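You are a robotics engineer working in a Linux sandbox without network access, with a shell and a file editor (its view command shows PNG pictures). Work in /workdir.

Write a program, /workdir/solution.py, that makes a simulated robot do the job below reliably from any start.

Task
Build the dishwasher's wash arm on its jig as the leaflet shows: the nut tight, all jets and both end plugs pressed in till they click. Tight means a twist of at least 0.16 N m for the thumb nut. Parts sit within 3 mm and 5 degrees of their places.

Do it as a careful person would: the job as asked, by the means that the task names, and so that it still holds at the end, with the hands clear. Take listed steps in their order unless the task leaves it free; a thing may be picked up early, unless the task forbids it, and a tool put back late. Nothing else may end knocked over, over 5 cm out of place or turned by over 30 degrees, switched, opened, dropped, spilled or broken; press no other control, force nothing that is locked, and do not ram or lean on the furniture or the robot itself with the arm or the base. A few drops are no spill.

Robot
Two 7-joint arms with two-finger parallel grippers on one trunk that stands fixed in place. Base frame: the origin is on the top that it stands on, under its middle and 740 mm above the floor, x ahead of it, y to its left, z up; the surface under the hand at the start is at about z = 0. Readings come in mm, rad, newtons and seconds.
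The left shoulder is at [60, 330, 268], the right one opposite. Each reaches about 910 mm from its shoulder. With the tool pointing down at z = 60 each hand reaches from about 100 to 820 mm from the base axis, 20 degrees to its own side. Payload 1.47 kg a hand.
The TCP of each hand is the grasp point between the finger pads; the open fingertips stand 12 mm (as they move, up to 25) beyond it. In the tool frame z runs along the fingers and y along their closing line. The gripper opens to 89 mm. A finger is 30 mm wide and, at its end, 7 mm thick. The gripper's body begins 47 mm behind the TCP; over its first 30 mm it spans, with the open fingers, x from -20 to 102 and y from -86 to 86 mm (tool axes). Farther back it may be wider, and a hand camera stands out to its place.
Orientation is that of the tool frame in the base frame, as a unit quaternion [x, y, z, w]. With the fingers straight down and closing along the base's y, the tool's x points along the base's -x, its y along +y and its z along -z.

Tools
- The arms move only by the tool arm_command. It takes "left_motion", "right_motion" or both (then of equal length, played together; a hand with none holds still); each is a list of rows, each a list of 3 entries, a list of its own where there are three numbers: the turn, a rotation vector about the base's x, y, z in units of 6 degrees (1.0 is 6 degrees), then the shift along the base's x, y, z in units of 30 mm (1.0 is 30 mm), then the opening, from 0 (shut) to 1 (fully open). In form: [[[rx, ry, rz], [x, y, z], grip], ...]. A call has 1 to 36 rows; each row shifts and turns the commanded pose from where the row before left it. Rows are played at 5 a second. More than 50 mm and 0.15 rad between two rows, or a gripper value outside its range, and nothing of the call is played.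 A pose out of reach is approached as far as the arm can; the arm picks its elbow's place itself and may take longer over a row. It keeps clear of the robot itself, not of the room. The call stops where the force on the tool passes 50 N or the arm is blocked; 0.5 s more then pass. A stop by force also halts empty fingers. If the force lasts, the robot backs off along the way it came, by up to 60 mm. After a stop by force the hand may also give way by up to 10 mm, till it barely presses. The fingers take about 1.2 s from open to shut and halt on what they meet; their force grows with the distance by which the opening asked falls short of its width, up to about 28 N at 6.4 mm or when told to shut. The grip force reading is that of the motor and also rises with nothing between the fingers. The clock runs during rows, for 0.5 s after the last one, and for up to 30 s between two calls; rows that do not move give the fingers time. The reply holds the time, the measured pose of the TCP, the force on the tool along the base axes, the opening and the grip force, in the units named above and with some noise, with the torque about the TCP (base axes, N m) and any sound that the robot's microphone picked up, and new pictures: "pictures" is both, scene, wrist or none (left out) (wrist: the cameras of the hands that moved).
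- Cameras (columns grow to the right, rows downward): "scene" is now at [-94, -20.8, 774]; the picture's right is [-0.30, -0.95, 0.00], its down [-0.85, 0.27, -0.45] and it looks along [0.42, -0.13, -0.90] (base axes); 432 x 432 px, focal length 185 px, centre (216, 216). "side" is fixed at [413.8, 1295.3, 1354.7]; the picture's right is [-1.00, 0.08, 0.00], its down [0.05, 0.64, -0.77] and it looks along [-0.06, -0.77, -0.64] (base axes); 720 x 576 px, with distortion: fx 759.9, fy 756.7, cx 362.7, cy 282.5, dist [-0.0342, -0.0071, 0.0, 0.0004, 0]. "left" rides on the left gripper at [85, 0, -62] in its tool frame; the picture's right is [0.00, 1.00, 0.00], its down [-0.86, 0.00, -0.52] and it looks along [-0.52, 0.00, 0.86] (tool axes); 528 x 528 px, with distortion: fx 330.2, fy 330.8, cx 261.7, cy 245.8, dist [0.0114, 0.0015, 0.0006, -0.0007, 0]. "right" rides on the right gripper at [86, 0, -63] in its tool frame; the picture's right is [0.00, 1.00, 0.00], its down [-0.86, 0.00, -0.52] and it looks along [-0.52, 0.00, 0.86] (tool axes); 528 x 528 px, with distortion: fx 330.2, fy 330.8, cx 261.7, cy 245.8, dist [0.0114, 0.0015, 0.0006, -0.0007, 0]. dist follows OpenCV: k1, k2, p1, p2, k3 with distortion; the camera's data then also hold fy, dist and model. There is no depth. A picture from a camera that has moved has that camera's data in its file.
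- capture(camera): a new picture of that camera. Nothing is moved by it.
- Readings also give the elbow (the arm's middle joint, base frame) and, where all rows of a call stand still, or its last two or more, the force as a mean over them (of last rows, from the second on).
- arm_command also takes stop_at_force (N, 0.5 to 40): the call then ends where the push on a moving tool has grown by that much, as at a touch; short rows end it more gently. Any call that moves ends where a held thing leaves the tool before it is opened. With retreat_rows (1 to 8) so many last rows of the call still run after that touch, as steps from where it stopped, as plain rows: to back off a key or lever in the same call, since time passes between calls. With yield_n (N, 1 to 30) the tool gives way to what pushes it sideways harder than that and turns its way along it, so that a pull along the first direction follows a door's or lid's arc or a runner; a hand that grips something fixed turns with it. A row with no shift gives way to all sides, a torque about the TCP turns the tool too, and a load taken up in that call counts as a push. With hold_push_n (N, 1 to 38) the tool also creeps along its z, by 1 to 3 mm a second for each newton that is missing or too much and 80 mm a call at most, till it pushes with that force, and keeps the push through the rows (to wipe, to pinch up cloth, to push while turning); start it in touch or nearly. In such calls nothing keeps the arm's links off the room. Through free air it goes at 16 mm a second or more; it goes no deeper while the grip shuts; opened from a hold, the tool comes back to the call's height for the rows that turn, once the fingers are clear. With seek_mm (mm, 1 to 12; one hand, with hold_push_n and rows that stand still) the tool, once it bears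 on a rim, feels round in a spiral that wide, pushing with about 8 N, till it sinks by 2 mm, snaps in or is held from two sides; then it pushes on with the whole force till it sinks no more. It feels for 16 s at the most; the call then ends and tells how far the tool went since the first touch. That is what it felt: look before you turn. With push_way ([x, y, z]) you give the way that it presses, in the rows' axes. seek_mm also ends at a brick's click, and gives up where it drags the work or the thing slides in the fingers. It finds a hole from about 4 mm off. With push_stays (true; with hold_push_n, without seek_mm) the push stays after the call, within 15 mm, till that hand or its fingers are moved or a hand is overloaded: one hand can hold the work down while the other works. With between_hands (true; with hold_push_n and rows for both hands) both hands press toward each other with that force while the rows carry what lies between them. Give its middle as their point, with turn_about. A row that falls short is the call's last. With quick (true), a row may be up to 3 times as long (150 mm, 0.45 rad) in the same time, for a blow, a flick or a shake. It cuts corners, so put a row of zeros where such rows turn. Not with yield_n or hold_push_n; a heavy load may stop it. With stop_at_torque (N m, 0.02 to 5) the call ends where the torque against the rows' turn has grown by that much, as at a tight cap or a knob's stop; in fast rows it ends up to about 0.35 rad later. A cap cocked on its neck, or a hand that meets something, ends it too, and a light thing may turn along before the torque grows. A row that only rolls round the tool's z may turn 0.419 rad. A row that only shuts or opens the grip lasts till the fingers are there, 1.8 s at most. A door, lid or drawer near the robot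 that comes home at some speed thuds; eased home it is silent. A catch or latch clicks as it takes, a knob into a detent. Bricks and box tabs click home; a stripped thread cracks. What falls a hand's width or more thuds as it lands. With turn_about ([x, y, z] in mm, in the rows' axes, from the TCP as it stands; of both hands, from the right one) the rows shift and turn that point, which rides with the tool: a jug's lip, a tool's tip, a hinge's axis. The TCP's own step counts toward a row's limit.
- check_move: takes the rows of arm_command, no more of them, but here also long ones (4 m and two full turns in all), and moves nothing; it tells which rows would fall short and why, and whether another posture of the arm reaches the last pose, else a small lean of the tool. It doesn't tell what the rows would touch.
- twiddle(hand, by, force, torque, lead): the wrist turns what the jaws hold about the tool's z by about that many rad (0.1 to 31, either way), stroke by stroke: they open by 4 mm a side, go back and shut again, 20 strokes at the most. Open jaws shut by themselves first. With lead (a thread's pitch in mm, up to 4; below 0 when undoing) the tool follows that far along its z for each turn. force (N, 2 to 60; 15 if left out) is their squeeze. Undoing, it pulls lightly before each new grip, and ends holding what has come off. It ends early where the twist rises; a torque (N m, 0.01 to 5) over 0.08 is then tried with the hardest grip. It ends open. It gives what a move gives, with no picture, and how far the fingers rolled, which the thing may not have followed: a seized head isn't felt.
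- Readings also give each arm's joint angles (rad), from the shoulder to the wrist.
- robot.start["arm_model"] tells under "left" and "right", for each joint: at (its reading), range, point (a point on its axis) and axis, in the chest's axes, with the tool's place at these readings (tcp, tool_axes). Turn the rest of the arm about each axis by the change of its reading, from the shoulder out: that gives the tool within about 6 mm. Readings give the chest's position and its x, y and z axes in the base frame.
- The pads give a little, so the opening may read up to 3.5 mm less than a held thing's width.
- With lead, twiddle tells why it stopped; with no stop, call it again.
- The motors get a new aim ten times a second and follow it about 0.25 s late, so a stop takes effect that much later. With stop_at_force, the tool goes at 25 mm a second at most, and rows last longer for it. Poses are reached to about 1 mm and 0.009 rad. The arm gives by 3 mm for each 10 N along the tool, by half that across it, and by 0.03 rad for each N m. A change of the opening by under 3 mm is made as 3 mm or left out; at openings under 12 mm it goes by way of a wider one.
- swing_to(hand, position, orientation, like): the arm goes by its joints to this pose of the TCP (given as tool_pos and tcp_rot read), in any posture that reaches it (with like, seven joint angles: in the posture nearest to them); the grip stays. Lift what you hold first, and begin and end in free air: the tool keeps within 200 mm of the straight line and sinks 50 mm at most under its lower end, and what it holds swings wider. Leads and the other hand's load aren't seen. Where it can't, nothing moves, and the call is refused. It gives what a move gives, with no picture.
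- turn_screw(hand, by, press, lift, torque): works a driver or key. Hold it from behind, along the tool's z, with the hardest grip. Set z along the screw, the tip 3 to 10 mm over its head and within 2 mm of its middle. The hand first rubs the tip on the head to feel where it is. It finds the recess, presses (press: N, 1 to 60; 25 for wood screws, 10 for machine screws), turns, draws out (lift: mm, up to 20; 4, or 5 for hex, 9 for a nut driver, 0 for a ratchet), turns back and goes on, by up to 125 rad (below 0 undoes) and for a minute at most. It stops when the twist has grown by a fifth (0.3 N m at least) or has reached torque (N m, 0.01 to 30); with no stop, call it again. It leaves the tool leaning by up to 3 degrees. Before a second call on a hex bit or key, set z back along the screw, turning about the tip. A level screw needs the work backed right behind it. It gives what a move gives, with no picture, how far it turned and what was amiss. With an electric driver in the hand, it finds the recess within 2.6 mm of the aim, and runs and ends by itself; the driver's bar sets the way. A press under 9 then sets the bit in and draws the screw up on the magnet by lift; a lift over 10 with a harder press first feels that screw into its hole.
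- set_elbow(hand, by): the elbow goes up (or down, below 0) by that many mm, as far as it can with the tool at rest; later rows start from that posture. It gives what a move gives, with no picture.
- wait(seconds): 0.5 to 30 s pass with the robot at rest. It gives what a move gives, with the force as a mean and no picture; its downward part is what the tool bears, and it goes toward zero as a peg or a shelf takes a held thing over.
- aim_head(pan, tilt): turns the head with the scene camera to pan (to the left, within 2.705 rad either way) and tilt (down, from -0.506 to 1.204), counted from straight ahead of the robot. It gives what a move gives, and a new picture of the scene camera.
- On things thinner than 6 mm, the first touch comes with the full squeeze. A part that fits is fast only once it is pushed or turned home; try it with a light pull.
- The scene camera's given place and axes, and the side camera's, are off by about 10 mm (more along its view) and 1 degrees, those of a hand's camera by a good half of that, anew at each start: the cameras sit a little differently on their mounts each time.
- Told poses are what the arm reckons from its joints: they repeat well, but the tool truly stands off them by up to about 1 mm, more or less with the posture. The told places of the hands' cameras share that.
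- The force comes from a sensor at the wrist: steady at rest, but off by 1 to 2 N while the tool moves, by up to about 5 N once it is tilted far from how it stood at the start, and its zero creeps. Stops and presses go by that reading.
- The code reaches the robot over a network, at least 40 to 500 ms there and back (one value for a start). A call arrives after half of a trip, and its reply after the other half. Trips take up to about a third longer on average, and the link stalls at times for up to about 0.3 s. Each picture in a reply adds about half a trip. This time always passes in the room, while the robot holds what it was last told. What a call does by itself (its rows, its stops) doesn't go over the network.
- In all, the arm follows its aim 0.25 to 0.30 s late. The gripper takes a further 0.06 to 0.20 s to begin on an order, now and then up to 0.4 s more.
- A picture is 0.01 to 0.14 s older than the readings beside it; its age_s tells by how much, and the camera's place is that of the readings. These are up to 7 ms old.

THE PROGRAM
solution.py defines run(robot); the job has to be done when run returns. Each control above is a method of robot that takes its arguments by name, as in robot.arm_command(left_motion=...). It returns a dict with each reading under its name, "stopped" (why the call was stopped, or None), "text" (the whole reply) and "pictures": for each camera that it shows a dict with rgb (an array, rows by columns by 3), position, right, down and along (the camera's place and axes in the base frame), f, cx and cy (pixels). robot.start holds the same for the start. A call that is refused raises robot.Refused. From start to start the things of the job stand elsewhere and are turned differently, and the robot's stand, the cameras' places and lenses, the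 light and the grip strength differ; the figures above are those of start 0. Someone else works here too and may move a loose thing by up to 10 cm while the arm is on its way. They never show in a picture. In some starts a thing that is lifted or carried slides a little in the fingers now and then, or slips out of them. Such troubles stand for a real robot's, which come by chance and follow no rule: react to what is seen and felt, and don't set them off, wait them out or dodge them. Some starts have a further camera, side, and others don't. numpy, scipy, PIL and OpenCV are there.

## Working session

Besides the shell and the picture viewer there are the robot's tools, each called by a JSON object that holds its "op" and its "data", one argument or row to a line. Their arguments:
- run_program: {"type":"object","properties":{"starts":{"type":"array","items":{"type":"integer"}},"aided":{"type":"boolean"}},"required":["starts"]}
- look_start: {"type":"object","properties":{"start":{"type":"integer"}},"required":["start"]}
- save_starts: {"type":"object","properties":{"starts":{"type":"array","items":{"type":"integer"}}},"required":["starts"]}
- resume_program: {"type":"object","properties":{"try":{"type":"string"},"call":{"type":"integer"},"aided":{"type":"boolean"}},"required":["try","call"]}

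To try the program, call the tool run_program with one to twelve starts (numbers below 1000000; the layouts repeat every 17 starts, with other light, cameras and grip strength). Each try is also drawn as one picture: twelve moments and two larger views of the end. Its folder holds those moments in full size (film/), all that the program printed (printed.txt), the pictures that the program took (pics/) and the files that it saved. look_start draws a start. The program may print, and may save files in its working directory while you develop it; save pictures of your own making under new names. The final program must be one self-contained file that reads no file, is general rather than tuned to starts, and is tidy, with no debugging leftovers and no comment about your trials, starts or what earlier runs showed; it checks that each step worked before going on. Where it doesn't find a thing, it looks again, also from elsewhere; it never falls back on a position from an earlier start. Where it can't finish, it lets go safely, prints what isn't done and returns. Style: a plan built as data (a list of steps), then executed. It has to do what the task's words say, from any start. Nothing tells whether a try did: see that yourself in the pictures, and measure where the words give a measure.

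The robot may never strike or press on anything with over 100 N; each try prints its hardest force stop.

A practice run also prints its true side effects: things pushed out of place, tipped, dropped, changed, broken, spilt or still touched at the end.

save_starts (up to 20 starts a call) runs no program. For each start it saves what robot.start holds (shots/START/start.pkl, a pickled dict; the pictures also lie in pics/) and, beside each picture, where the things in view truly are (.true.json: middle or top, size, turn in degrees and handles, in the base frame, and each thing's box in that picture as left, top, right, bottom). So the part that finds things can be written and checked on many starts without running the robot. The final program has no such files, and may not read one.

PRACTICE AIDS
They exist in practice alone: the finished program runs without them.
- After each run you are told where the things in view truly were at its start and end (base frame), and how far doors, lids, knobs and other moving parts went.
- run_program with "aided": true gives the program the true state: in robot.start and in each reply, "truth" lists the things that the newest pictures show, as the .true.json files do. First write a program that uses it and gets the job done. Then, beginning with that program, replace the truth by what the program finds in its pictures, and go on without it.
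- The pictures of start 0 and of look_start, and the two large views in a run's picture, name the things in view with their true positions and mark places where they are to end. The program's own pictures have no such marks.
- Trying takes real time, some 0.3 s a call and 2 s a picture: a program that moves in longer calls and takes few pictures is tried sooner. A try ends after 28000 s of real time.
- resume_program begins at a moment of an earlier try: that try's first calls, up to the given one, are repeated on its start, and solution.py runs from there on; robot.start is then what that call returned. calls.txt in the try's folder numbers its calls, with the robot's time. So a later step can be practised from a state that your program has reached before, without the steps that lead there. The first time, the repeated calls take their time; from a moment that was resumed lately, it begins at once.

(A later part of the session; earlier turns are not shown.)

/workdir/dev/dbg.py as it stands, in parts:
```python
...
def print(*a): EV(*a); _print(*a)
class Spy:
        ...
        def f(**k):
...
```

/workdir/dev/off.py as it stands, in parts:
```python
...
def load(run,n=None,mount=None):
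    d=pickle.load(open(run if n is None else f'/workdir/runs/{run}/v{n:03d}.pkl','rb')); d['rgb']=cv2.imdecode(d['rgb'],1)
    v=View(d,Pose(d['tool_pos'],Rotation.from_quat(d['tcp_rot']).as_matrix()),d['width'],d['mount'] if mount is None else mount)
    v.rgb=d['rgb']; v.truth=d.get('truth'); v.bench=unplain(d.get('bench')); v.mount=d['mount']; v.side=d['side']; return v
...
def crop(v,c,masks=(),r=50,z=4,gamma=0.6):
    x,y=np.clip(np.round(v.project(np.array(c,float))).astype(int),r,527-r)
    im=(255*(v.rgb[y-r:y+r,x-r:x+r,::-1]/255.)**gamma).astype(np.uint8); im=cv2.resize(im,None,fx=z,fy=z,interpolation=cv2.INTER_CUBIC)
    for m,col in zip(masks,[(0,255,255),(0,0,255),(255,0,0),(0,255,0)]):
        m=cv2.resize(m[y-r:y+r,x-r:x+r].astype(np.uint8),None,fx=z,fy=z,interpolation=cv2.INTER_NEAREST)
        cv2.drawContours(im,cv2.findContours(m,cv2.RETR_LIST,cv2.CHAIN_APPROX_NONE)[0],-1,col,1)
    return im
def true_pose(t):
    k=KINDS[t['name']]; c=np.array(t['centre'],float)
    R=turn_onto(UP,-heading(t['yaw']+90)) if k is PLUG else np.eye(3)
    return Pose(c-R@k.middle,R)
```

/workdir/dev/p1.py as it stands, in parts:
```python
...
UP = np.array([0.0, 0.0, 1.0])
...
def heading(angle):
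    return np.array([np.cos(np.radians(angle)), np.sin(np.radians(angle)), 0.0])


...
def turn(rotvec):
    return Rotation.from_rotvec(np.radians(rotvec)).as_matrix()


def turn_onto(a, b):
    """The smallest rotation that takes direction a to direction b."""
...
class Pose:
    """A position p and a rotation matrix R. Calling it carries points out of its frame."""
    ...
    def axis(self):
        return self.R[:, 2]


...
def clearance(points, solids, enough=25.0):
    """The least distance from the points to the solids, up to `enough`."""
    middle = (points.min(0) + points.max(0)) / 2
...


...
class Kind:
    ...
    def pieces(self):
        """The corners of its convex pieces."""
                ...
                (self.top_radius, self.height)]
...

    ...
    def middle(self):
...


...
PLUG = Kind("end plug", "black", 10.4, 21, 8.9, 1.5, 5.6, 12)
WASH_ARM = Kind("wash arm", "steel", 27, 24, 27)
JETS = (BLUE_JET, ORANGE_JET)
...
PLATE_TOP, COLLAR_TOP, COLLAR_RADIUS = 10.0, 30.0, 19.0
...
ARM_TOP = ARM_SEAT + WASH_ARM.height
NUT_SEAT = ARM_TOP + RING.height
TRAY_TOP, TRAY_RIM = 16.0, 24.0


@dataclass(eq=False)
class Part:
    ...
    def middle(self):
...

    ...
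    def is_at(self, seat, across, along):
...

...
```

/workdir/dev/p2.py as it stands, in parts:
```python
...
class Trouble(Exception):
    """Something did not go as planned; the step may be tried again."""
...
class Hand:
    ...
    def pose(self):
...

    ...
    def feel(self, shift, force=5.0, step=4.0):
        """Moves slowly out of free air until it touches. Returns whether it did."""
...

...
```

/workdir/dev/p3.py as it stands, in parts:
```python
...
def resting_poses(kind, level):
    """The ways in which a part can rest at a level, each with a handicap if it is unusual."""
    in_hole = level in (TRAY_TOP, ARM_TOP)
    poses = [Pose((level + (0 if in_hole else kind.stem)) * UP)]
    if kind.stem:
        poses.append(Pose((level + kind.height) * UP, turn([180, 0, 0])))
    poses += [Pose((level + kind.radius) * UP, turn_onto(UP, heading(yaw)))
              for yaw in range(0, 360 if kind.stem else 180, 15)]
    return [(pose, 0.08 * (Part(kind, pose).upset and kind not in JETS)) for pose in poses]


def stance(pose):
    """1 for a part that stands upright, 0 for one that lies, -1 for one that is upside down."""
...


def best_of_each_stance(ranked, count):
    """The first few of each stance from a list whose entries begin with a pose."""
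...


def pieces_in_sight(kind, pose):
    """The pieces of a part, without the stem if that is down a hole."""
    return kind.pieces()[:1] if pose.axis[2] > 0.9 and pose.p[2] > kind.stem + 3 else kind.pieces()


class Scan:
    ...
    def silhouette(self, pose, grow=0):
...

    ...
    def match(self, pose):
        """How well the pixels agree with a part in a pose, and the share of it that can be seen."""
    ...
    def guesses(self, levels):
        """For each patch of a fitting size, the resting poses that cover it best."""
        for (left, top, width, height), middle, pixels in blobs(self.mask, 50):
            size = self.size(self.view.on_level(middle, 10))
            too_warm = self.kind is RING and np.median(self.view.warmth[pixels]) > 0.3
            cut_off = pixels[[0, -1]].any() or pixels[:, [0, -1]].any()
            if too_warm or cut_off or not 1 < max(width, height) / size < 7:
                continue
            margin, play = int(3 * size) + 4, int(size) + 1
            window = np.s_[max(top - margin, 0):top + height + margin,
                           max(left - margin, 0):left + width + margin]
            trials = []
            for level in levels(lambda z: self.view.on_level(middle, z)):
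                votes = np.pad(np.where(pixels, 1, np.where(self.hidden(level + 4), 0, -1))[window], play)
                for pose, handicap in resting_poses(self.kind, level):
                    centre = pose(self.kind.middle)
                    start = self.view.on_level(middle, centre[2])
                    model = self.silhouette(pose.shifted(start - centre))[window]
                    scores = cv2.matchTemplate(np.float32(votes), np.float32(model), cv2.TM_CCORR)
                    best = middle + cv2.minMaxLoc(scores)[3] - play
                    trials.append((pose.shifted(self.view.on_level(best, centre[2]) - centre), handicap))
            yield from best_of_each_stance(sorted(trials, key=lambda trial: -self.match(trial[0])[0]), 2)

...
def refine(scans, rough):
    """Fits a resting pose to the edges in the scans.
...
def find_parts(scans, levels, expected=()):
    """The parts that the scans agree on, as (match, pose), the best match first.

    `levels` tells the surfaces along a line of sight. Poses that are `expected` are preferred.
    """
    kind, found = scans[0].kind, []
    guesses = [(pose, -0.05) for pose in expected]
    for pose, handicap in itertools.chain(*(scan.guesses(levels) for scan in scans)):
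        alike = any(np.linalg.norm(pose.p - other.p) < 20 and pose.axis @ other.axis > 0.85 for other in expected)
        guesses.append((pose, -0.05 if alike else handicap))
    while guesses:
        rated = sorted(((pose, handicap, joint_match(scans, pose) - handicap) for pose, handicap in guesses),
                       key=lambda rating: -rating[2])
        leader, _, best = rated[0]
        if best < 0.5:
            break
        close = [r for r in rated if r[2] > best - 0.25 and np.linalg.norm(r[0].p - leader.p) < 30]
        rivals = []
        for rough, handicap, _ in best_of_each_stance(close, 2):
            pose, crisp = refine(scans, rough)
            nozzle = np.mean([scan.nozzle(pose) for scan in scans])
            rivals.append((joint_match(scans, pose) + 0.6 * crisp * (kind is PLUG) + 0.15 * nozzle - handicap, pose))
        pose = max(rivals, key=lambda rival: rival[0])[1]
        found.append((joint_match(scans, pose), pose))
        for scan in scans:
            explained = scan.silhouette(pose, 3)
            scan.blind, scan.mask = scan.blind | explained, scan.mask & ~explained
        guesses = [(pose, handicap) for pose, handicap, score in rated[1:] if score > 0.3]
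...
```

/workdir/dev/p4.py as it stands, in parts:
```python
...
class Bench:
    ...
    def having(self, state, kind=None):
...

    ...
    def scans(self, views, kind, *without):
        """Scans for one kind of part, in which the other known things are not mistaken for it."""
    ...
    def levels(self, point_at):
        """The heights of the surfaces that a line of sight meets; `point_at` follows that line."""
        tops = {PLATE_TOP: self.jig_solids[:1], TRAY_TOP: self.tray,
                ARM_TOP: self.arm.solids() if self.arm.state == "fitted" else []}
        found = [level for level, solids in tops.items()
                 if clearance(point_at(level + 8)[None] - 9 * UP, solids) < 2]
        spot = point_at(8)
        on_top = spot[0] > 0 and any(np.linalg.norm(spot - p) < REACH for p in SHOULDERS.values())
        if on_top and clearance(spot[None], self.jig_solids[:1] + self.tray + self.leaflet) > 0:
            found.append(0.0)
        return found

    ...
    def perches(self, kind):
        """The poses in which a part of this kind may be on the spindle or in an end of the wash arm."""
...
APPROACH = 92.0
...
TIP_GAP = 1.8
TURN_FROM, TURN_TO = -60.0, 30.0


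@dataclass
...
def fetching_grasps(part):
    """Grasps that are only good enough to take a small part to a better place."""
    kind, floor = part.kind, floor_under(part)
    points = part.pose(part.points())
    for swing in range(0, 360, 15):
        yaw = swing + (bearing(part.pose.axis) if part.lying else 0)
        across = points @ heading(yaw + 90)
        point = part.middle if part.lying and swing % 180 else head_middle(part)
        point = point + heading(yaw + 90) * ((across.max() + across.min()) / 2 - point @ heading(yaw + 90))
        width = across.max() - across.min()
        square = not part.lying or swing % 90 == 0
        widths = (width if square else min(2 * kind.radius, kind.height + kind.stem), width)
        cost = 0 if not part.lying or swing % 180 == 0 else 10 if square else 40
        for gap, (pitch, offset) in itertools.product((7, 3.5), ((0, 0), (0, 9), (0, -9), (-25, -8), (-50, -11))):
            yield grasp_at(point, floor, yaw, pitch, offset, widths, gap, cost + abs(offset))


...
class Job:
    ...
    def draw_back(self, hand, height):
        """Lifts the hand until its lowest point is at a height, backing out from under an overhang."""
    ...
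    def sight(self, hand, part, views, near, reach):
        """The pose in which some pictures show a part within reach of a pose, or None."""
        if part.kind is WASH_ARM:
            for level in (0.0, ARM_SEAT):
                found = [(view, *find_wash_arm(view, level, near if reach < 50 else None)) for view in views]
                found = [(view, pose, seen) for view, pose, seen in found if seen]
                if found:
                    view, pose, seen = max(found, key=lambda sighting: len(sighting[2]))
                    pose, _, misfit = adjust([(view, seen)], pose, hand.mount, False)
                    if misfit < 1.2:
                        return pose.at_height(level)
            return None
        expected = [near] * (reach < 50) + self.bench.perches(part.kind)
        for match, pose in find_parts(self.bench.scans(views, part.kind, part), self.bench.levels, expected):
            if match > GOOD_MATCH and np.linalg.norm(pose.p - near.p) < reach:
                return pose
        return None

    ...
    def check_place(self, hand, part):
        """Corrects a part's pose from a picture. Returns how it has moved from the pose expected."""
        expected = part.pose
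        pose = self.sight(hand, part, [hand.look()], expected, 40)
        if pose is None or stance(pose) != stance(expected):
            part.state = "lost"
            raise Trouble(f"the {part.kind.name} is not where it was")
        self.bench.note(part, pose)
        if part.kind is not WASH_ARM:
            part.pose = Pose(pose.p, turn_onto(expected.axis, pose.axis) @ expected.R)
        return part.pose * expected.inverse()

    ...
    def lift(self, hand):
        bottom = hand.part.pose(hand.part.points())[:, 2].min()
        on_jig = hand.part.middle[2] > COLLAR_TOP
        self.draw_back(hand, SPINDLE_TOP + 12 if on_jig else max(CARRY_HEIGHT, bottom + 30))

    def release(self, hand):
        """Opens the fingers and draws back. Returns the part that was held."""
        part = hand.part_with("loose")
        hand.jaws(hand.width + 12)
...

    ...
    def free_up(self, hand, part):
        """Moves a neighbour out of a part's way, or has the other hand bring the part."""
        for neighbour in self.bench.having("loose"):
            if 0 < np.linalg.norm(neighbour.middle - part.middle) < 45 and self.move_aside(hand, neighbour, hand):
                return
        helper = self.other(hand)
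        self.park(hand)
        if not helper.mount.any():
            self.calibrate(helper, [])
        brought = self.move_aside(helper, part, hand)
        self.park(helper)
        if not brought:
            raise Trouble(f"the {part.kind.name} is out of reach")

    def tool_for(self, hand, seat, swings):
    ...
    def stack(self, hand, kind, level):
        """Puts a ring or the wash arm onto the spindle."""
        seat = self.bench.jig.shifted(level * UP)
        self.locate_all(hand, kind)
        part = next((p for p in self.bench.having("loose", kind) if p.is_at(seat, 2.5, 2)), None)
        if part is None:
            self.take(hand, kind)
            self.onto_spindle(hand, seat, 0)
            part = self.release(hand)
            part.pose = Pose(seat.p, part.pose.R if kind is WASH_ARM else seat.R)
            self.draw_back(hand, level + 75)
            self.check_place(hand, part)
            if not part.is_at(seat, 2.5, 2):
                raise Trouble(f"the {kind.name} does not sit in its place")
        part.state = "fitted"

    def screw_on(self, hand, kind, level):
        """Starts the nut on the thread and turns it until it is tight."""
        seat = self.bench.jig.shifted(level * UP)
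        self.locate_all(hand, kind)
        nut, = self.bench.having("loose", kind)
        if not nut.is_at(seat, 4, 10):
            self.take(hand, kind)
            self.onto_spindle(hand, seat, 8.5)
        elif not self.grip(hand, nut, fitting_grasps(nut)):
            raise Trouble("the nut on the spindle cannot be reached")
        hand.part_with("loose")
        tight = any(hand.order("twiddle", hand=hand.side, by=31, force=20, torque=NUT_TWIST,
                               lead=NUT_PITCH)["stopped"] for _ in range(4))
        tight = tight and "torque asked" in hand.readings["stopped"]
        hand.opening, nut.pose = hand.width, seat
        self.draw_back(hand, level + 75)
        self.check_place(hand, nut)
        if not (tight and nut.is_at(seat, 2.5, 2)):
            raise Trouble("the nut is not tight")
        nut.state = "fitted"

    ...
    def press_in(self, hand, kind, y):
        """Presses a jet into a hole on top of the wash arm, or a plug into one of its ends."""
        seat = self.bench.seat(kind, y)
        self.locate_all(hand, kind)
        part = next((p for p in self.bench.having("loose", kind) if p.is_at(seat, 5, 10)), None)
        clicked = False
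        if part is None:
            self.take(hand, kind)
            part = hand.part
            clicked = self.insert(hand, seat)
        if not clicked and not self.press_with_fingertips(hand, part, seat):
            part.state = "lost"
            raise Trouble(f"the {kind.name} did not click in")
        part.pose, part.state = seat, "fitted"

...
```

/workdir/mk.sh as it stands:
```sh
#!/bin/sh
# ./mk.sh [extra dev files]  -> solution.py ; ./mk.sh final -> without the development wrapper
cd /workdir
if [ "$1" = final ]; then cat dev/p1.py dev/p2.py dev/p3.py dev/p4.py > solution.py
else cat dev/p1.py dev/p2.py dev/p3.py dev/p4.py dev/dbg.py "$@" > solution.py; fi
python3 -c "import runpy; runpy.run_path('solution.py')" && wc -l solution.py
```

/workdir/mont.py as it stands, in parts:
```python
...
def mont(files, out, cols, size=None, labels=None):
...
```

```bash
cd /workdir
grep -B14 -m1 "did not reach its goal" runs/020_start48/log.txt | sed 's/ e\[[^]]*\]//' | cut -c1-210; echo; grep -B3 "plug has moved" runs/020_start49/log.txt | cut -c1-170;  grep -m3 "found end plug" runs/020_start49/log.txt
```

```text
#250 capture camera=right
#252 552.7 r arm_c n19  p[ 385.4 -510.5  153.8] a[-150.2   -8.     0.3] F[-0.3 -0.2  0.1] w88.8 j[-0.  -0.3 -0.5  2.6 -0.1  0.8 -1. ]
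#253 554.3 r swing n0  p[ 385.3 -510.4  154. ] a[-150.2   -8.1    0.3] F[-0.2 -0.2  0.1] w88.8 j[-0.5 -0.3 -0.   2.6  0.2  0.8 -1.2]
#254 capture camera=right
found blue jet 2 0.88[ 378.4 -516.2   24.5]
sight blue jet [ 378.4 -516.2   24.5] ax[-1. -0.  0.] d[-0.6 -0.5  0. ] err[-0.6 -0.2 -0.5] tilt90 yaw-89.0
#258 558.3 r arm_c n5  p[ 344.4 -512.7  129.4] a[-161.1  -27.2    0.3] F[ 0.1  0.  -0.1] w30.8 j[-0.5 -0.4 -0.3  2.9  0.6  0.5 -1.5]
#259 560.7 r arm_c n5  p[ 291.  -516.2   97.4] a[-176.4  -53.6    0. ] F[-0.2 -0.1  0. ] w30.8 j[-0.9 -0.4 -0.2  3.   1.5  0.8 -2.5]
#260 561.6 r arm_c n3  p[ 291.1 -516.3   97.5] a[-176.4  -53.6    0. ] F[-0.2  0.  -0.2] w30.8 j[-0.9 -0.4 -0.2  3.   1.5  0.8 -2.5] right hand out of reach, approached as far as the arm can: row 1 (row 1: the 
#261 562.6 r arm_c n2  p[ 291.1 -516.3   97.5] a[-176.4  -53.6    0. ] F[-0.1 -0.1 -0.2] w30.8 j[-0.9 -0.4 -0.2  3.   1.5  0.8 -2.5] right hand out of reach, approached as far as the arm can: row 1 (row 1: the 
#262 563.8 r arm_c n2  p[ 291.1 -516.3   97.5] a[-176.4  -53.6    0. ] F[-0.1 -0.3 -0.1] w30.8 j[-0.9 -0.4 -0.2  3.   1.5  0.8 -2.5] right hand out of reach, approached as far as the arm can: row 1 (row 1: the 
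#263 564.7 r arm_c n2  p[ 291.1 -516.3   97.5] a[-176.4  -53.6    0. ] F[-0.2  0.  -0.2] w30.8 j[-0.9 -0.4 -0.2  3.   1.5  0.8 -2.5] right hand out of reach, approached as far as the arm can: row 1 (row 1: the 
#264 565.7 r arm_c n2  p[ 291.1 -516.3   97.5] a[-176.4  -53.6    0. ] F[-0.1  0.  -0.1] w30.8 j[-0.9 -0.4 -0.2  3.   1.5  0.8 -2.5] right hand out of reach, approached as far as the arm can: row 1 (row 1: the 
#265 566.7 r arm_c n2  p[ 291.1 -516.3   97.5] a[-176.4  -53.6    0. ] F[-0.2 -0.3 -0.1] w30.8 j[-0.9 -0.4 -0.2  3.   1.5  0.8 -2.5] right hand out of reach, approached as far as the arm can: row 1 (row 1: the 
!! blue jet at 42 mm: the right hand did not reach its goal

#567 capture camera=right
found end plug 1 0.84[475.2  65.4  10.4]
sight end plug [475.2  65.4  10.4] ax[1.  0.1 0. ] d[-9.  -2.5  0. ] err[-1.3  0.1  0.4] tilt90 yaw-64.0
!! end plug at -190 mm: the end plug has moved
--
#574 capture camera=right
found end plug 1 0.92[485.1  69.4  10.4]
sight end plug [485.1  69.4  10.4] ax[-0.9 -0.4 -0. ] d[9.8 4.  0. ] err[0.  1.4 0.4] tilt90 yaw-64.0
!! end plug at -190 mm: the end plug has moved
found end plug 9 0.84[384.9 -75.8  10.4] 0.78[484.3  67.9  10.4]
found end plug 1 0.89[385.7 -75.   10.4]
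found end plug 1 0.93[382.2   6.9  10.4]
```

```bash
cd /workdir && python3 - <<'E'
import re
def sub(f,a,b,n=1):
    s=open(f).read(); assert s.count(a)>=1,(f,a); open(f,'w').write(s.replace(a,b) if n==0 else s.replace(a,b,n))
sub('dev/p3.py','''    in_hole = level in (TRAY_TOP, ARM_TOP)
    poses = [Pose((level + (0 if in_hole else kind.stem)) * UP)]
    if kind.stem:
        poses.append(Pose((level + kind.height) * UP, turn([180, 0, 0])))
    poses += [Pose((level + kind.radius) * UP, turn_onto(UP, heading(yaw)))
              for yaw in range(0, 360 if kind.stem else 180, 15)]
''','''    poses = [Pose((level + kind.stem) * UP)]
    if kind.stem:
        poses.append(Pose((level + kind.height) * UP, turn([180, 0, 0])))
    if kind in JETS and level in HOLED_LEVELS:
        poses.append(Pose(level * UP))
    poses += [Pose((level + kind.radius) * UP, turn_onto(UP, heading(yaw)))
              for yaw in range(0, 360 if kind.stem else 180, 15)]
''')
sub('dev/p3.py','''    return kind.pieces()[:1] if pose.axis[2] > 0.9 and pose.p[2] > kind.stem + 3 else kind.pieces()
''','''    in_hole = stance(pose) == 1 and any(abs(pose.p[2] - level) < 3 for level in HOLED_LEVELS)
    return kind.pieces()[:1] if in_hole else kind.pieces()
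''')
sub('dev/p3.py','''        alike = any(np.linalg.norm(pose.p - other.p) < 20 and pose.axis @ other.axis > 0.85 for other in expected)
''','''        alike = any(np.linalg.norm((pose.p - other.p) * [1, 1, 8]) < 20 and pose.axis @ other.axis > 0.85
                    for other in expected)
''')
sub('dev/p1.py','''TRAY_TOP, TRAY_RIM = 16.0, 24.0
''','''TRAY_TOP, TRAY_RIM = 16.0, 24.0
HOLED_LEVELS = (TRAY_TOP, ARM_TOP)
''')
sub('dev/p4.py','''        found = [level for level, solids in tops.items()
                 if clearance(point_at(level + 8)[None] - 9 * UP, solids) < 2]
''','''        found = [level for level, solids in tops.items()
                 if clearance(point_at(level + 8)[None] - 9 * UP, solids) < 2
                 and np.linalg.norm((point_at(level + 8) - self.jig.p)[:2]) > 14]
''')
sub('dev/p4.py','''        for gap, (pitch, offset) in itertools.product((7, 3.5), ((0, 0), (0, 9), (0, -9), (-25, -8), (-50, -11))):
''','''        for gap, (pitch, offset) in itertools.product((7, 3.5), FETCHING_LEANS):
''')
sub('dev/p4.py','''TURN_FROM, TURN_TO = -60.0, 30.0
''','''TURN_FROM, TURN_TO = -60.0, 30.0
FETCHING_LEANS = ((0, 0), (0, 9), (0, -9), (20, 7), (-25, -8), (-50, -11))
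''')
sub('dev/p4.py','''        on_jig = hand.part.middle[2] > COLLAR_TOP
        self.draw_back(''','''        on_jig = hand.part.middle[2] > COLLAR_TOP
        if on_jig and hand.feel(6 * UP, 10, 2):
            part = self.release(hand)
            part.state = "lost"
            raise Trouble(f"the {part.kind.name} does not come away")
        self.draw_back(''')
sub('dev/p4.py','''        if not brought:
            raise Trouble(''','''        if not brought:
            part.state = "lost"
            raise Trouble(''')
sub('dev/p4.py','p.is_at(seat, 5, 10)','p.is_at(seat, 5, 8.5)')
E
grep -n "lambda _: \[TRAY_TOP\]" dev/p4.py; python3 dev/t14.py | tail -14; python3 dev/t9.py '0[12][890]_*' 30
```

```text
710:                found = find_parts(bench.scans(views, kind), lambda _: [TRAY_TOP])
end plug [401.16 128.86  10.4 ] [-0.64 -0.77 -0.  ]
end plug [426.1   60.99  10.4 ] [-0.91  0.42  0.  ]
turn 0
fetch 10
   [90.31 20.    0.  ] 40.000000000000114 fore 99 99 body 15.127274301521197 True
   [90.31 20.    0.  ] 33.000000000000114 fore 99 99 body 15.127274301521197 True
   [75.31 20.    0.  ] 41.3465333504613 fore 99 99 body 8.993456668138037 True
   [105.31  20.     0.  ] 41.346533350461186 fore 99 99 body 8.974778425495401 True
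   [120.31  20.     0.  ] 40.82944564537149 fore 99 99 body 15.509603770556623 True
   [75.31 20.    0.  ] 34.3465333504613 fore 99 99 body 8.993456668138037 True
   [105.31  20.     0.  ] 34.346533350461186 fore 99 99 body 8.974778425495401 True
   [120.31  20.     0.  ] 33.82944564537149 fore 99 99 body 15.509603770556623 True
   [60.31 20.    0.  ] 40.82944564537161 fore 99 99 body 15.227302191394529 True
   [60.31 20.    0.  ] 33.82944564537161 fore 99 99 body 15.227302191394529 True
390 views; bad 17 median err 1.0
018_start35/v202.pkl 90 180 0.84 4.9
018_start35/v425.pkl 90 180 0.84 4.8
018_start39/v355.pkl 0 0 0.88 4.2
018_start40/v410.pkl 180 0 0.8 2.2
019_start41/v241.pkl 30 180 0.86 5.0
019_start41/v244.pkl 30 180 0.87 5.2
019_start41/v248.pkl 30 180 0.86 5.1
019_start41/v254.pkl 30 180 0.78 5.7
020_start44/v496.pkl 0 0 0.93 10.7
020_start44/v656.pkl 0 0 0.95 10.4
020_start44/v688.pkl 0 0 0.95 10.4
020_start44/v720.pkl 0 0 0.94 10.4
020_start44/v816.pkl 0 0 0.95 10.4
020_start46/v381.pkl 0 0 0.92 10.4
020_start46/v453.pkl 0 0 0.93 10.5
020_start46/v477.pkl 0 0 0.93 10.4
020_start46/v573.pkl 0 0 0.93 10.4
```

```bash
cd /workdir && python3 - <<'E'
def sub(f,a,b,n=1):
    s=open(f).read(); assert s.count(a)>=1,(f,a); open(f,'w').write(s.replace(a,b) if n==0 else s.replace(a,b,n))
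sub('dev/p4.py','''        if pose is None or stance(pose) != stance(expected):
''','''        if pose is None or stance(pose) != stance(expected) or abs(pose.p[2] - expected.p[2]) > 3:
''')
E
cat > dev/t15.py <<'E'
# replay of the hover check on saved views
exec(open('/workdir/dev/off.py').read())
from multiprocessing import Pool
def one(f):
    v=load(f); b=v.bench
    if b.jig is None or not v.truth: return []
    if not hasattr(b,'wall'): b.wall=[]
    aim=v.tool.p+APPROACH*v.tool.axis
    c=[p for p in b.having('loose') if p.kind is not WASH_ARM and np.linalg.norm(p.middle-aim)<35]
    if not c: return []
    part=min(c,key=lambda p:np.linalg.norm(p.middle-aim))
    T=[t for t in v.truth if t['name']==part.kind.name]
    if not T: return []
    t=min(T,key=lambda t:np.linalg.norm(part.middle-t['centre']))
    job=object.__new__(Job); job.bench=b
    pose=job.sight(None,part,[v],part.pose,40)
    was=np.linalg.norm(part.middle-t['centre'])
    if pose is None: return [(f[14:],part.kind.name,round(was,1),None,None,None)]
    return [(f[14:],part.kind.name,round(was,1),round(np.linalg.norm(pose(part.kind.middle)-t['centre']),1),round(pose.p[2]-part.pose.p[2],1),round(pose.axis@part.pose.axis,2))]
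fs=sorted(sum([glob.glob('/workdir/runs/'+g+'/v*.pkl') for g in sys.argv[1:]],[]))
with Pool(8) as P: R=sum(P.map(one,fs),[])
bad=[r for r in R if r[2]<8 and (r[3] is None or r[3]>3 or abs(r[4])>3 or r[5]<0.9)]
print(len(R),'views; bad',len(bad),'median err',np.median([r[3] for r in R if r[3] is not None]))
seen={}
for r in bad:
    k=(r[0].split('/')[0],r[1]); seen[k]=seen.get(k,0)+1
    if seen[k]<=2: print(*r)
E
python3 dev/t15.py '01[6-9]_*' '020_*'
```

```text
802 views; bad 122 median err 1.0
016_start28/v218.pkl blue jet 0.5 11.0 10.0 1.0
016_start28/v238.pkl blue jet 0.6 11.0 10.0 1.0
016_start29/v235.pkl blue jet 0.5 11.2 10.0 1.0
016_start29/v340.pkl blue jet 5.4 1.7 -7.5 0.0
016_start30/v180.pkl blue jet 0.7 11.0 10.0 1.0
016_start31/v191.pkl blue jet 0.7 10.9 10.0 1.0
016_start31/v210.pkl blue jet 0.7 10.8 10.0 1.0
016_start32/v213.pkl blue jet 0.5 11.0 10.0 1.0
016_start32/v343.pkl end plug 1.2 0.7 0.0 -0.94
016_start33/v193.pkl blue jet 1.3 11.1 10.0 1.0
016_start33/v212.pkl blue jet 0.6 11.0 10.0 1.0
016_start34/v211.pkl blue jet 1.4 11.5 10.0 1.0
016_start35/v279.pkl blue jet 1.2 11.2 10.0 1.0
016_start36/v183.pkl blue jet 0.6 11.2 10.0 1.0
016_start36/v199.pkl blue jet 0.6 11.3 10.0 1.0
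017_start27/v227.pkl blue jet 0.8 11.1 10.0 1.0
017_start27/v258.pkl blue jet 0.3 11.1 10.0 1.0
017_start29/v225.pkl blue jet 0.9 11.2 10.0 1.0
017_start34/v220.pkl blue jet 1.7 11.6 10.0 1.0
017_start35/v223.pkl blue jet 0.9 11.3 10.0 1.0
017_start36/v244.pkl blue jet 0.9 11.4 10.0 1.0
017_start36/v268.pkl blue jet 0.4 11.2 10.0 1.0
017_start37/v276.pkl blue jet 1.0 11.1 10.0 1.0
017_start37/v327.pkl blue jet 0.7 10.9 10.0 1.0
017_start38/v253.pkl blue jet 1.6 11.4 10.0 1.0
017_start39/v080.pkl bearing ring 0.6 None None None
018_start39/v225.pkl blue jet 0.7 2.0 -6.0 -1.0
018_start39/v242.pkl blue jet 3.2 2.5 -6.0 -1.0
018_start39/v514.pkl orange jet 1.8 0.7 -6.1 -1.0
018_start40/v244.pkl blue jet 0.2 10.8 10.0 1.0
018_start40/v268.pkl blue jet 0.6 10.9 10.0 1.0
018_start41/v288.pkl blue jet 1.1 11.2 10.0 1.0
018_start41/v309.pkl blue jet 0.3 10.9 10.0 1.0
018_start42/v207.pkl blue jet 1.2 11.2 10.0 1.0
018_start43/v229.pkl blue jet 2.0 0.9 -6.0 -1.0
018_start43/v245.pkl blue jet 1.7 1.0 -6.0 -1.0
019_start39/v196.pkl blue jet 1.2 10.7 10.0 1.0
019_start39/v305.pkl blue jet 1.1 10.5 10.0 1.0
019_start41/v254.pkl blue jet 5.1 5.3 0.0 1.0
019_start41/v274.pkl blue jet 1.5 0.8 -0.0 -1.0
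019_start44/v501.pkl blue jet 0.8 11.5 10.0 1.0
019_start44/v529.pkl blue jet 0.6 11.3 10.0 1.0
019_start45/v227.pkl blue jet 0.8 11.1 10.0 1.0
019_start45/v251.pkl blue jet 0.9 11.3 10.0 1.0
020_start44/v350.pkl blue jet 1.1 11.5 10.0 1.0
020_start44/v380.pkl blue jet 1.6 11.1 10.0 1.0
020_start44/v515.pkl orange jet 0.7 1.2 -6.0 -1.0
020_start44/v547.pkl orange jet 0.7 1.3 -6.0 -1.0
020_start46/v246.pkl blue jet 0.5 11.2 10.0 1.0
020_start46/v278.pkl blue jet 0.4 11.0 10.0 1.0
020_start46/v372.pkl orange jet 1.2 0.6 -6.0 -1.0
020_start46/v396.pkl orange jet 1.3 0.7 -6.0 -1.0
020_start47/v163.pkl blue jet 2.0 10.3 10.0 1.0
020_start47/v188.pkl blue jet 2.4 10.3 10.0 1.0
020_start47/v427.pkl orange jet 4.3 0.8 -6.0 -1.0
020_start47/v457.pkl orange jet 4.0 0.8 -6.0 -1.0
020_start48/v234.pkl blue jet 1.7 11.3 10.0 1.0
020_start48/v431.pkl blue jet 0.9 11.2 10.0 1.0
020_start49/v397.pkl blue jet 0.5 10.9 10.0 1.0
020_start49/v567.pkl end plug 0.9 1.4 0.0 -0.95
020_start49/v574.pkl end plug 1.4 1.4 0.0 -0.95
020_start50/v225.pkl blue jet 1.2 10.6 10.0 1.0
```

```bash
cd /workdir && python3 - <<'E'
def sub(f,a,b,n=1):
    s=open(f).read(); assert s.count(a)>=1,(f,a); open(f,'w').write(s.replace(a,b) if n==0 else s.replace(a,b,n))
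sub('dev/p3.py','''        alike = any(np.linalg.norm((pose.p - other.p) * [1, 1, 8]) < 20 and pose.axis @ other.axis > 0.85
                    for other in expected)
        guesses.append((pose, -0.05 if alike else handicap))
''','''        rises = [abs(pose.p[2] - other.p[2]) for other in expected
                 if np.linalg.norm(pose.p - other.p) < 25 and pose.axis @ other.axis > 0.85]
        if rises and min(rises) < 2:
            guesses.append((pose, -0.05))
        elif not rises or len(scans) > 1:
            guesses.append((pose, handicap))
''')
sub('dev/p3.py','''    `levels` tells the surfaces along a line of sight. Poses that are `expected` are preferred.
''','''    `levels` tells the surfaces along a line of sight. Poses that are `expected` are preferred,
    and a single scan, which cannot tell heights, keeps to their heights.
''')
sub('dev/p4.py','''        expected = [near] * (reach < 50) + self.bench.perches(part.kind)
''','''        expected = [near] * (reach < 50) + self.bench.perches(part.kind) * (reach > 50 or len(views) > 1)
''')
E
python3 dev/t15.py '01[6-9]_*' '020_*'
cat > dev/t16.py <<'E'
exec(open('/workdir/dev/off.py').read())
ims=[]
for f in sys.argv[1:]:
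    v=load(f'/workdir/runs/{f}.pkl'); b=v.bench; aim=v.tool.p+APPROACH*v.tool.axis
    part=min(b.having('loose',PLUG),key=lambda p:np.linalg.norm(p.middle-aim)); t=min([t for t in v.truth if t['name']==PLUG.name],key=lambda t:np.linalg.norm(part.middle-t['centre']))
    sc=b.scans([v],PLUG,part)[0]; tp=true_pose(t); print(f,'true axis',tp.axis,'expected',part.pose.axis)
    for pose,h in [(tp,0)]+list(sc.guesses(b.levels)):
        if np.linalg.norm(pose.p-tp.p)<30:
            p,cr=refine([sc],pose); print('  ',pose.axis,'m %.2f -> %.2f crisp %.2f'%(sc.match(pose)[0],sc.match(p)[0],cr),p(PLUG.middle)-t['centre'])
    ims.append(crop(v,t['centre'],[sc.mask,sc.silhouette(tp)],70,4,0.45))
mont(ims,"v/a.png",3,400)
E
python3 dev/t16.py 016_start32/v343 020_start49/v567 020_start49/v574
```

```text
802 views; bad 60 median err 0.9
016_start29/v340.pkl blue jet 5.4 1.7 -7.5 0.0
016_start32/v343.pkl end plug 1.2 0.7 0.0 -0.94
017_start39/v080.pkl bearing ring 0.6 None None None
018_start39/v225.pkl blue jet 0.7 2.0 -6.0 -1.0
018_start39/v242.pkl blue jet 3.2 2.5 -6.0 -1.0
018_start39/v514.pkl orange jet 1.8 0.7 -6.1 -1.0
018_start40/v363.pkl blue jet 4.4 2.1 -7.5 0.0
018_start40/v377.pkl blue jet 6.3 2.7 1.5 -0.01
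018_start43/v229.pkl blue jet 2.0 0.9 -6.0 -1.0
018_start43/v245.pkl blue jet 1.7 1.0 -6.0 -1.0
019_start41/v254.pkl blue jet 5.1 5.3 0.0 1.0
019_start41/v274.pkl blue jet 1.5 0.8 -0.0 -1.0
020_start44/v515.pkl orange jet 0.7 1.2 -6.0 -1.0
020_start44/v547.pkl orange jet 0.7 1.3 -6.0 -1.0
020_start46/v372.pkl orange jet 1.2 0.6 -6.0 -1.0
020_start46/v396.pkl orange jet 1.3 0.7 -6.0 -1.0
020_start47/v427.pkl orange jet 4.3 0.8 -6.0 -1.0
020_start47/v457.pkl orange jet 4.0 0.8 -6.0 -1.0
020_start49/v567.pkl end plug 0.9 1.4 0.0 -0.95
020_start49/v574.pkl end plug 1.4 1.4 0.0 -0.95
016_start32/v343 true axis [-0.9  -0.44  0.  ] expected [-0.88 -0.47 -0.  ]
   [-0.9  -0.44  0.  ] m 0.76 -> 0.78 crisp 0.69 [0.38 1.54 0.  ]
   [0. 0. 1.] m 0.73 -> 0.73 crisp 0.09 [7.83 3.06 6.5 ]
   [-0.97 -0.26  0.  ] m 0.84 -> 0.81 crisp 0.30 [ 1.94 -0.87  0.4 ]
   [0.97 0.26 0.  ] m 0.83 -> 0.83 crisp 0.38 [-0.54 -0.09  0.4 ]
   [ 0. -0. -1.] m 0.68 -> 0.64 crisp 0.13 [7.68 0.53 6.5 ]
020_start49/v567 true axis [-0.9  -0.44  0.  ] expected [-0.89 -0.46 -0.  ]
   [-0.9  -0.44  0.  ] m 0.81 -> 0.81 crisp 0.70 [-0.14  1.23  0.  ]
   [0. 0. 1.] m 0.75 -> 0.75 crisp 0.20 [7.57 3.22 6.5 ]
   [-0.97 -0.26  0.  ] m 0.85 -> 0.82 crisp 0.37 [ 1.11 -0.98  0.4 ]
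   [0.97 0.26 0.  ] m 0.84 -> 0.84 crisp 0.46 [-1.32  0.06  0.4 ]
   [ 0. -0. -1.] m 0.69 -> 0.70 crisp 0.24 [5.49 1.26 6.5 ]
020_start49/v574 true axis [-0.9  -0.44  0.  ] expected [0.99 0.15 0.  ]
   [-0.9  -0.44  0.  ] m 0.87 -> 0.93 crisp 0.91 [0.17 1.41 0.  ]
   [0. 0. 1.] m 0.80 -> 0.79 crisp 0.34 [-9.3  -2.05  6.5 ]
   [-0.87 -0.5  -0.  ] m 0.92 -> 0.92 crisp 0.90 [0.01 1.38 0.4 ]
   [-0.97 -0.26  0.  ] m 0.83 -> 0.92 crisp 0.90 [0.01 1.39 0.4 ]
   [ 0. -0. -1.] m 0.78 -> 0.77 crisp 0.38 [-5.47 -0.07  6.5 ]
```

View /workdir/v/a.png

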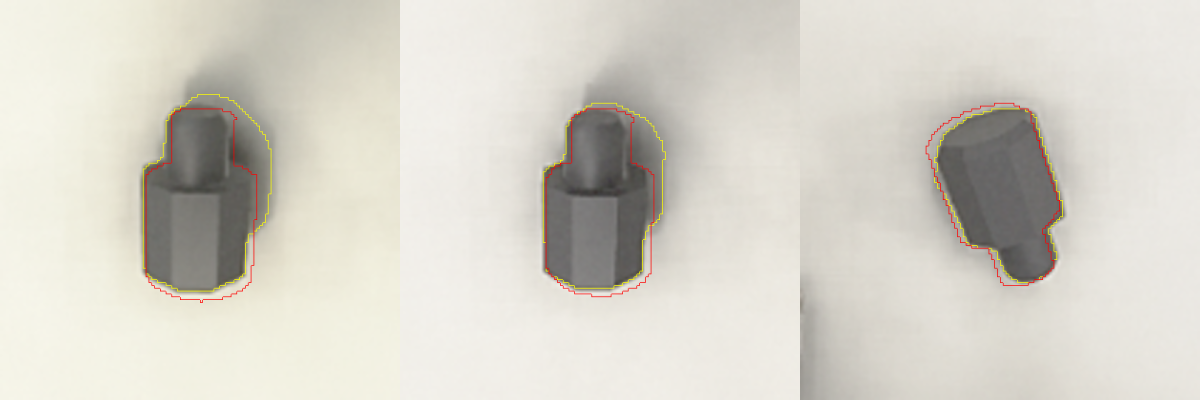

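```bash
cd /workdir && python3 - <<'E'
def sub(f,a,b,n=1):
    s=open(f).read(); assert s.count(a)>=1,(f,a); open(f,'w').write(s.replace(a,b) if n==0 else s.replace(a,b,n))
sub('dev/p3.py','''        for rough, handicap, _ in best_of_each_stance(close, 2):
''','''        for rough, handicap, _ in best_of_each_stance(sorted(close, key=lambda r: r[0] not in expected), 3):
''')
sub('dev/p3.py','key=lambda trial: -self.match(trial[0])[0]), 2)','key=lambda trial: -self.match(trial[0])[0]), 3)')
sub('dev/p4.py','''            if not part.is_at(seat, 2.5, 2):
                raise''','''            if not part.is_at(seat, 2.5, 2):
                part.state = "lost"
                raise''')
sub('dev/p4.py','''        if not (tight and nut.is_at(seat, 2.5, 2)):
            raise''','''        if not (tight and nut.is_at(seat, 2.5, 2)):
            nut.state = "lost"
            raise''')
E
python3 dev/t15.py '01[6-9]_*' '020_*' | grep -v "6.[01] -1.0"; grep -h "sight thumb nut" runs/01[6-9]*/log.txt runs/020*/log.txt | grep " 72\. \| 80.5\| 63\. " | sed 's/.*d\[/d[/' | cut -c1-60 | head -50
```

```text
802 views; bad 58 median err 0.9
016_start29/v340.pkl blue jet 5.4 1.7 -7.5 0.0
017_start39/v080.pkl bearing ring 0.6 None None None
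018_start40/v363.pkl blue jet 4.4 2.1 -7.5 0.0
018_start40/v377.pkl blue jet 6.3 2.7 1.5 -0.01
019_start41/v254.pkl blue jet 5.1 5.3 0.0 1.0
019_start41/v274.pkl blue jet 1.5 0.8 -0.0 -1.0
020_start49/v574.pkl end plug 1.4 1.4 0.0 -0.95
d[-0.   1.1  0. ] err[ 0.5  0.6 -1. ] tilt0 yaw64.0
d[-0.1  0.3  0. ] err[ 0.2  0.4 -1. ] tilt0 yaw-131.0
d[-0.8  0.6  0. ] err[-1.   0.3 -1. ] tilt0 yaw-46.0
d[0.1 0.8 0. ] err[-0.3  1.5 -1. ] tilt0 yaw70.0
d[-1.   0.4  0. ] err[-0.1  0.6 -1. ] tilt0 yaw97.0
d[0.2 0.4 0. ] err[ 0.4  1.  -1. ] tilt0 yaw-143.0
d[-0.8  0.5  0. ] err[-1.1  1.2 -1. ] tilt0 yaw132.0
d[0.1 0.7 0. ] err[ 0.  -0.2 -1. ] tilt0 yaw-127.0
d[ 0.  -0.2  0. ] err[-0.7  1.2 -1. ] tilt0 yaw140.0
d[-0.2  0.3  0. ] err[-0.  -0.1 -1. ] tilt0 yaw175.0
d[-0.3  1.1  0. ] err[ 0.4  0.8 -1. ] tilt0 yaw57.0
d[-0.9  0.5  0. ] err[-1.1  0.4 -1. ] tilt0 yaw-46.0
d[0.3 1.3 0. ] err[ 0.3  0.3 -1. ] tilt0 yaw-119.0
d[-0.   0.5  0. ] err[-0.7  1.1 -1. ] tilt0 yaw141.0
d[-0.1  1.2  0. ] err[-0.2  0.6 -1. ] tilt0 yaw176.0
d[0.1 0.7 0. ] err[-0.7  1.3 -1. ] tilt0 yaw-16.0
d[0.1 1.1 0. ] err[ 0.3  0.7 -1. ] tilt0 yaw-46.0
d[ 0.2 -0.8  0. ] err[-0.7  0.7 -1. ] tilt0 yaw147.0
d[-1.  1.  0.] err[-1.   0.5 -1. ] tilt0 yaw100.0
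d[-0.5  0.3  0. ] err[-0.5  0.6 -1. ] tilt0 yaw64.0
d[-0.6  0.3  0. ] err[-0.9  0.2 -1. ] tilt0 yaw156.0
d[0.2 1.1 0. ] err[-0.  -0.3 -1. ] tilt0 yaw-173.0
d[0.3 0.2 0. ] err[ 0.7  1.  -1. ] tilt0 yaw-71.0
d[-0.8  1.1  0. ] err[-0.9  0.2 -1. ] tilt0 yaw101.0
d[-0.4  0.1  0. ] err[-0.7 -0.1 -1. ] tilt0 yaw157.0
d[-0.3  1.   0. ] err[-0.2  1.1 -1. ] tilt0 yaw62.0
d[-0.   1.2  0. ] err[ 0.3  0.8 -1. ] tilt0 yaw-132.0
d[0.6 0.7 0. ] err[ 0.2  1.  -1. ] tilt0 yaw75.0
d[ 0.5 -0.6  0. ] err[ 0.6 -0.2 -1. ] tilt0 yaw-114.0
d[-5.   2.8 -9. ] err[ -5.3   3.2 -10. ] tilt0 yaw-47.0
d[ 0.9 -0.5  0. ] err[ -4.4   2.7 -10. ] tilt0 yaw-47.0
d[ 61.9  -1.7 -20.7] err[ 0.   0.9 -1. ] tilt0 yaw-29.0
d[-0.3 -0.5  0. ] err[-0.2  0.4 -1. ] tilt0 yaw-29.0
d[-0.   0.4  0. ] err[-0.3  0.7 -1. ] tilt0 yaw-29.0
d[0.5 0.2 0. ] err[ 0.2  0.7 -1. ] tilt0 yaw-46.0
d[-0.2  0.8  0. ] err[-0.5  1.  -1. ] tilt0 yaw73.0
d[0.1 0.6 0. ] err[-0.1  0.6 -1. ] tilt0 yaw96.0
d[0.2 0.6 0. ] err[ 0.   0.4 -1. ] tilt0 yaw-143.0
d[-0.   0.7  0. ] err[-0.1  1.  -1. ] tilt0 yaw133.0
```

```bash
cd /workdir && cat > dev/pecks.py <<'E'
import sys,glob,re,collections
C=collections.defaultdict(list)
for f in sorted(sum([glob.glob(f'/workdir/runs/{g}/log.txt') for g in sys.argv[1:]],[])):
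    name=None;n=0
    for l in list(open(f))+['== end']:
        if l.startswith('=='):
            if name and n: C[name].append(n)
            m=re.match('== (blue|orange|end) (jet|plug)',l); name=m and m.group(1); n=0
        elif 'stop_at_force=5 ' in l: n+=1
for k,v in C.items(): print(k,sorted(collections.Counter(v).items()))
E
python3 dev/pecks.py '020_*'; sed -i "s/^CHANCE=.*/CHANCE={'blue jet':0.05,'orange jet':0.15,'bearing ring':0.3,'thumb nut':0.4,'end plug':0.5,'wash arm':0.3}/; s/^SEED=.*/SEED=3/" dev/inj.py; ./mk.sh dev/inj.py
```

```text
blue [(1, 32), (2, 2), (4, 1)]
orange [(1, 4)]
end [(1, 3), (2, 1)]
1889 solution.py
```

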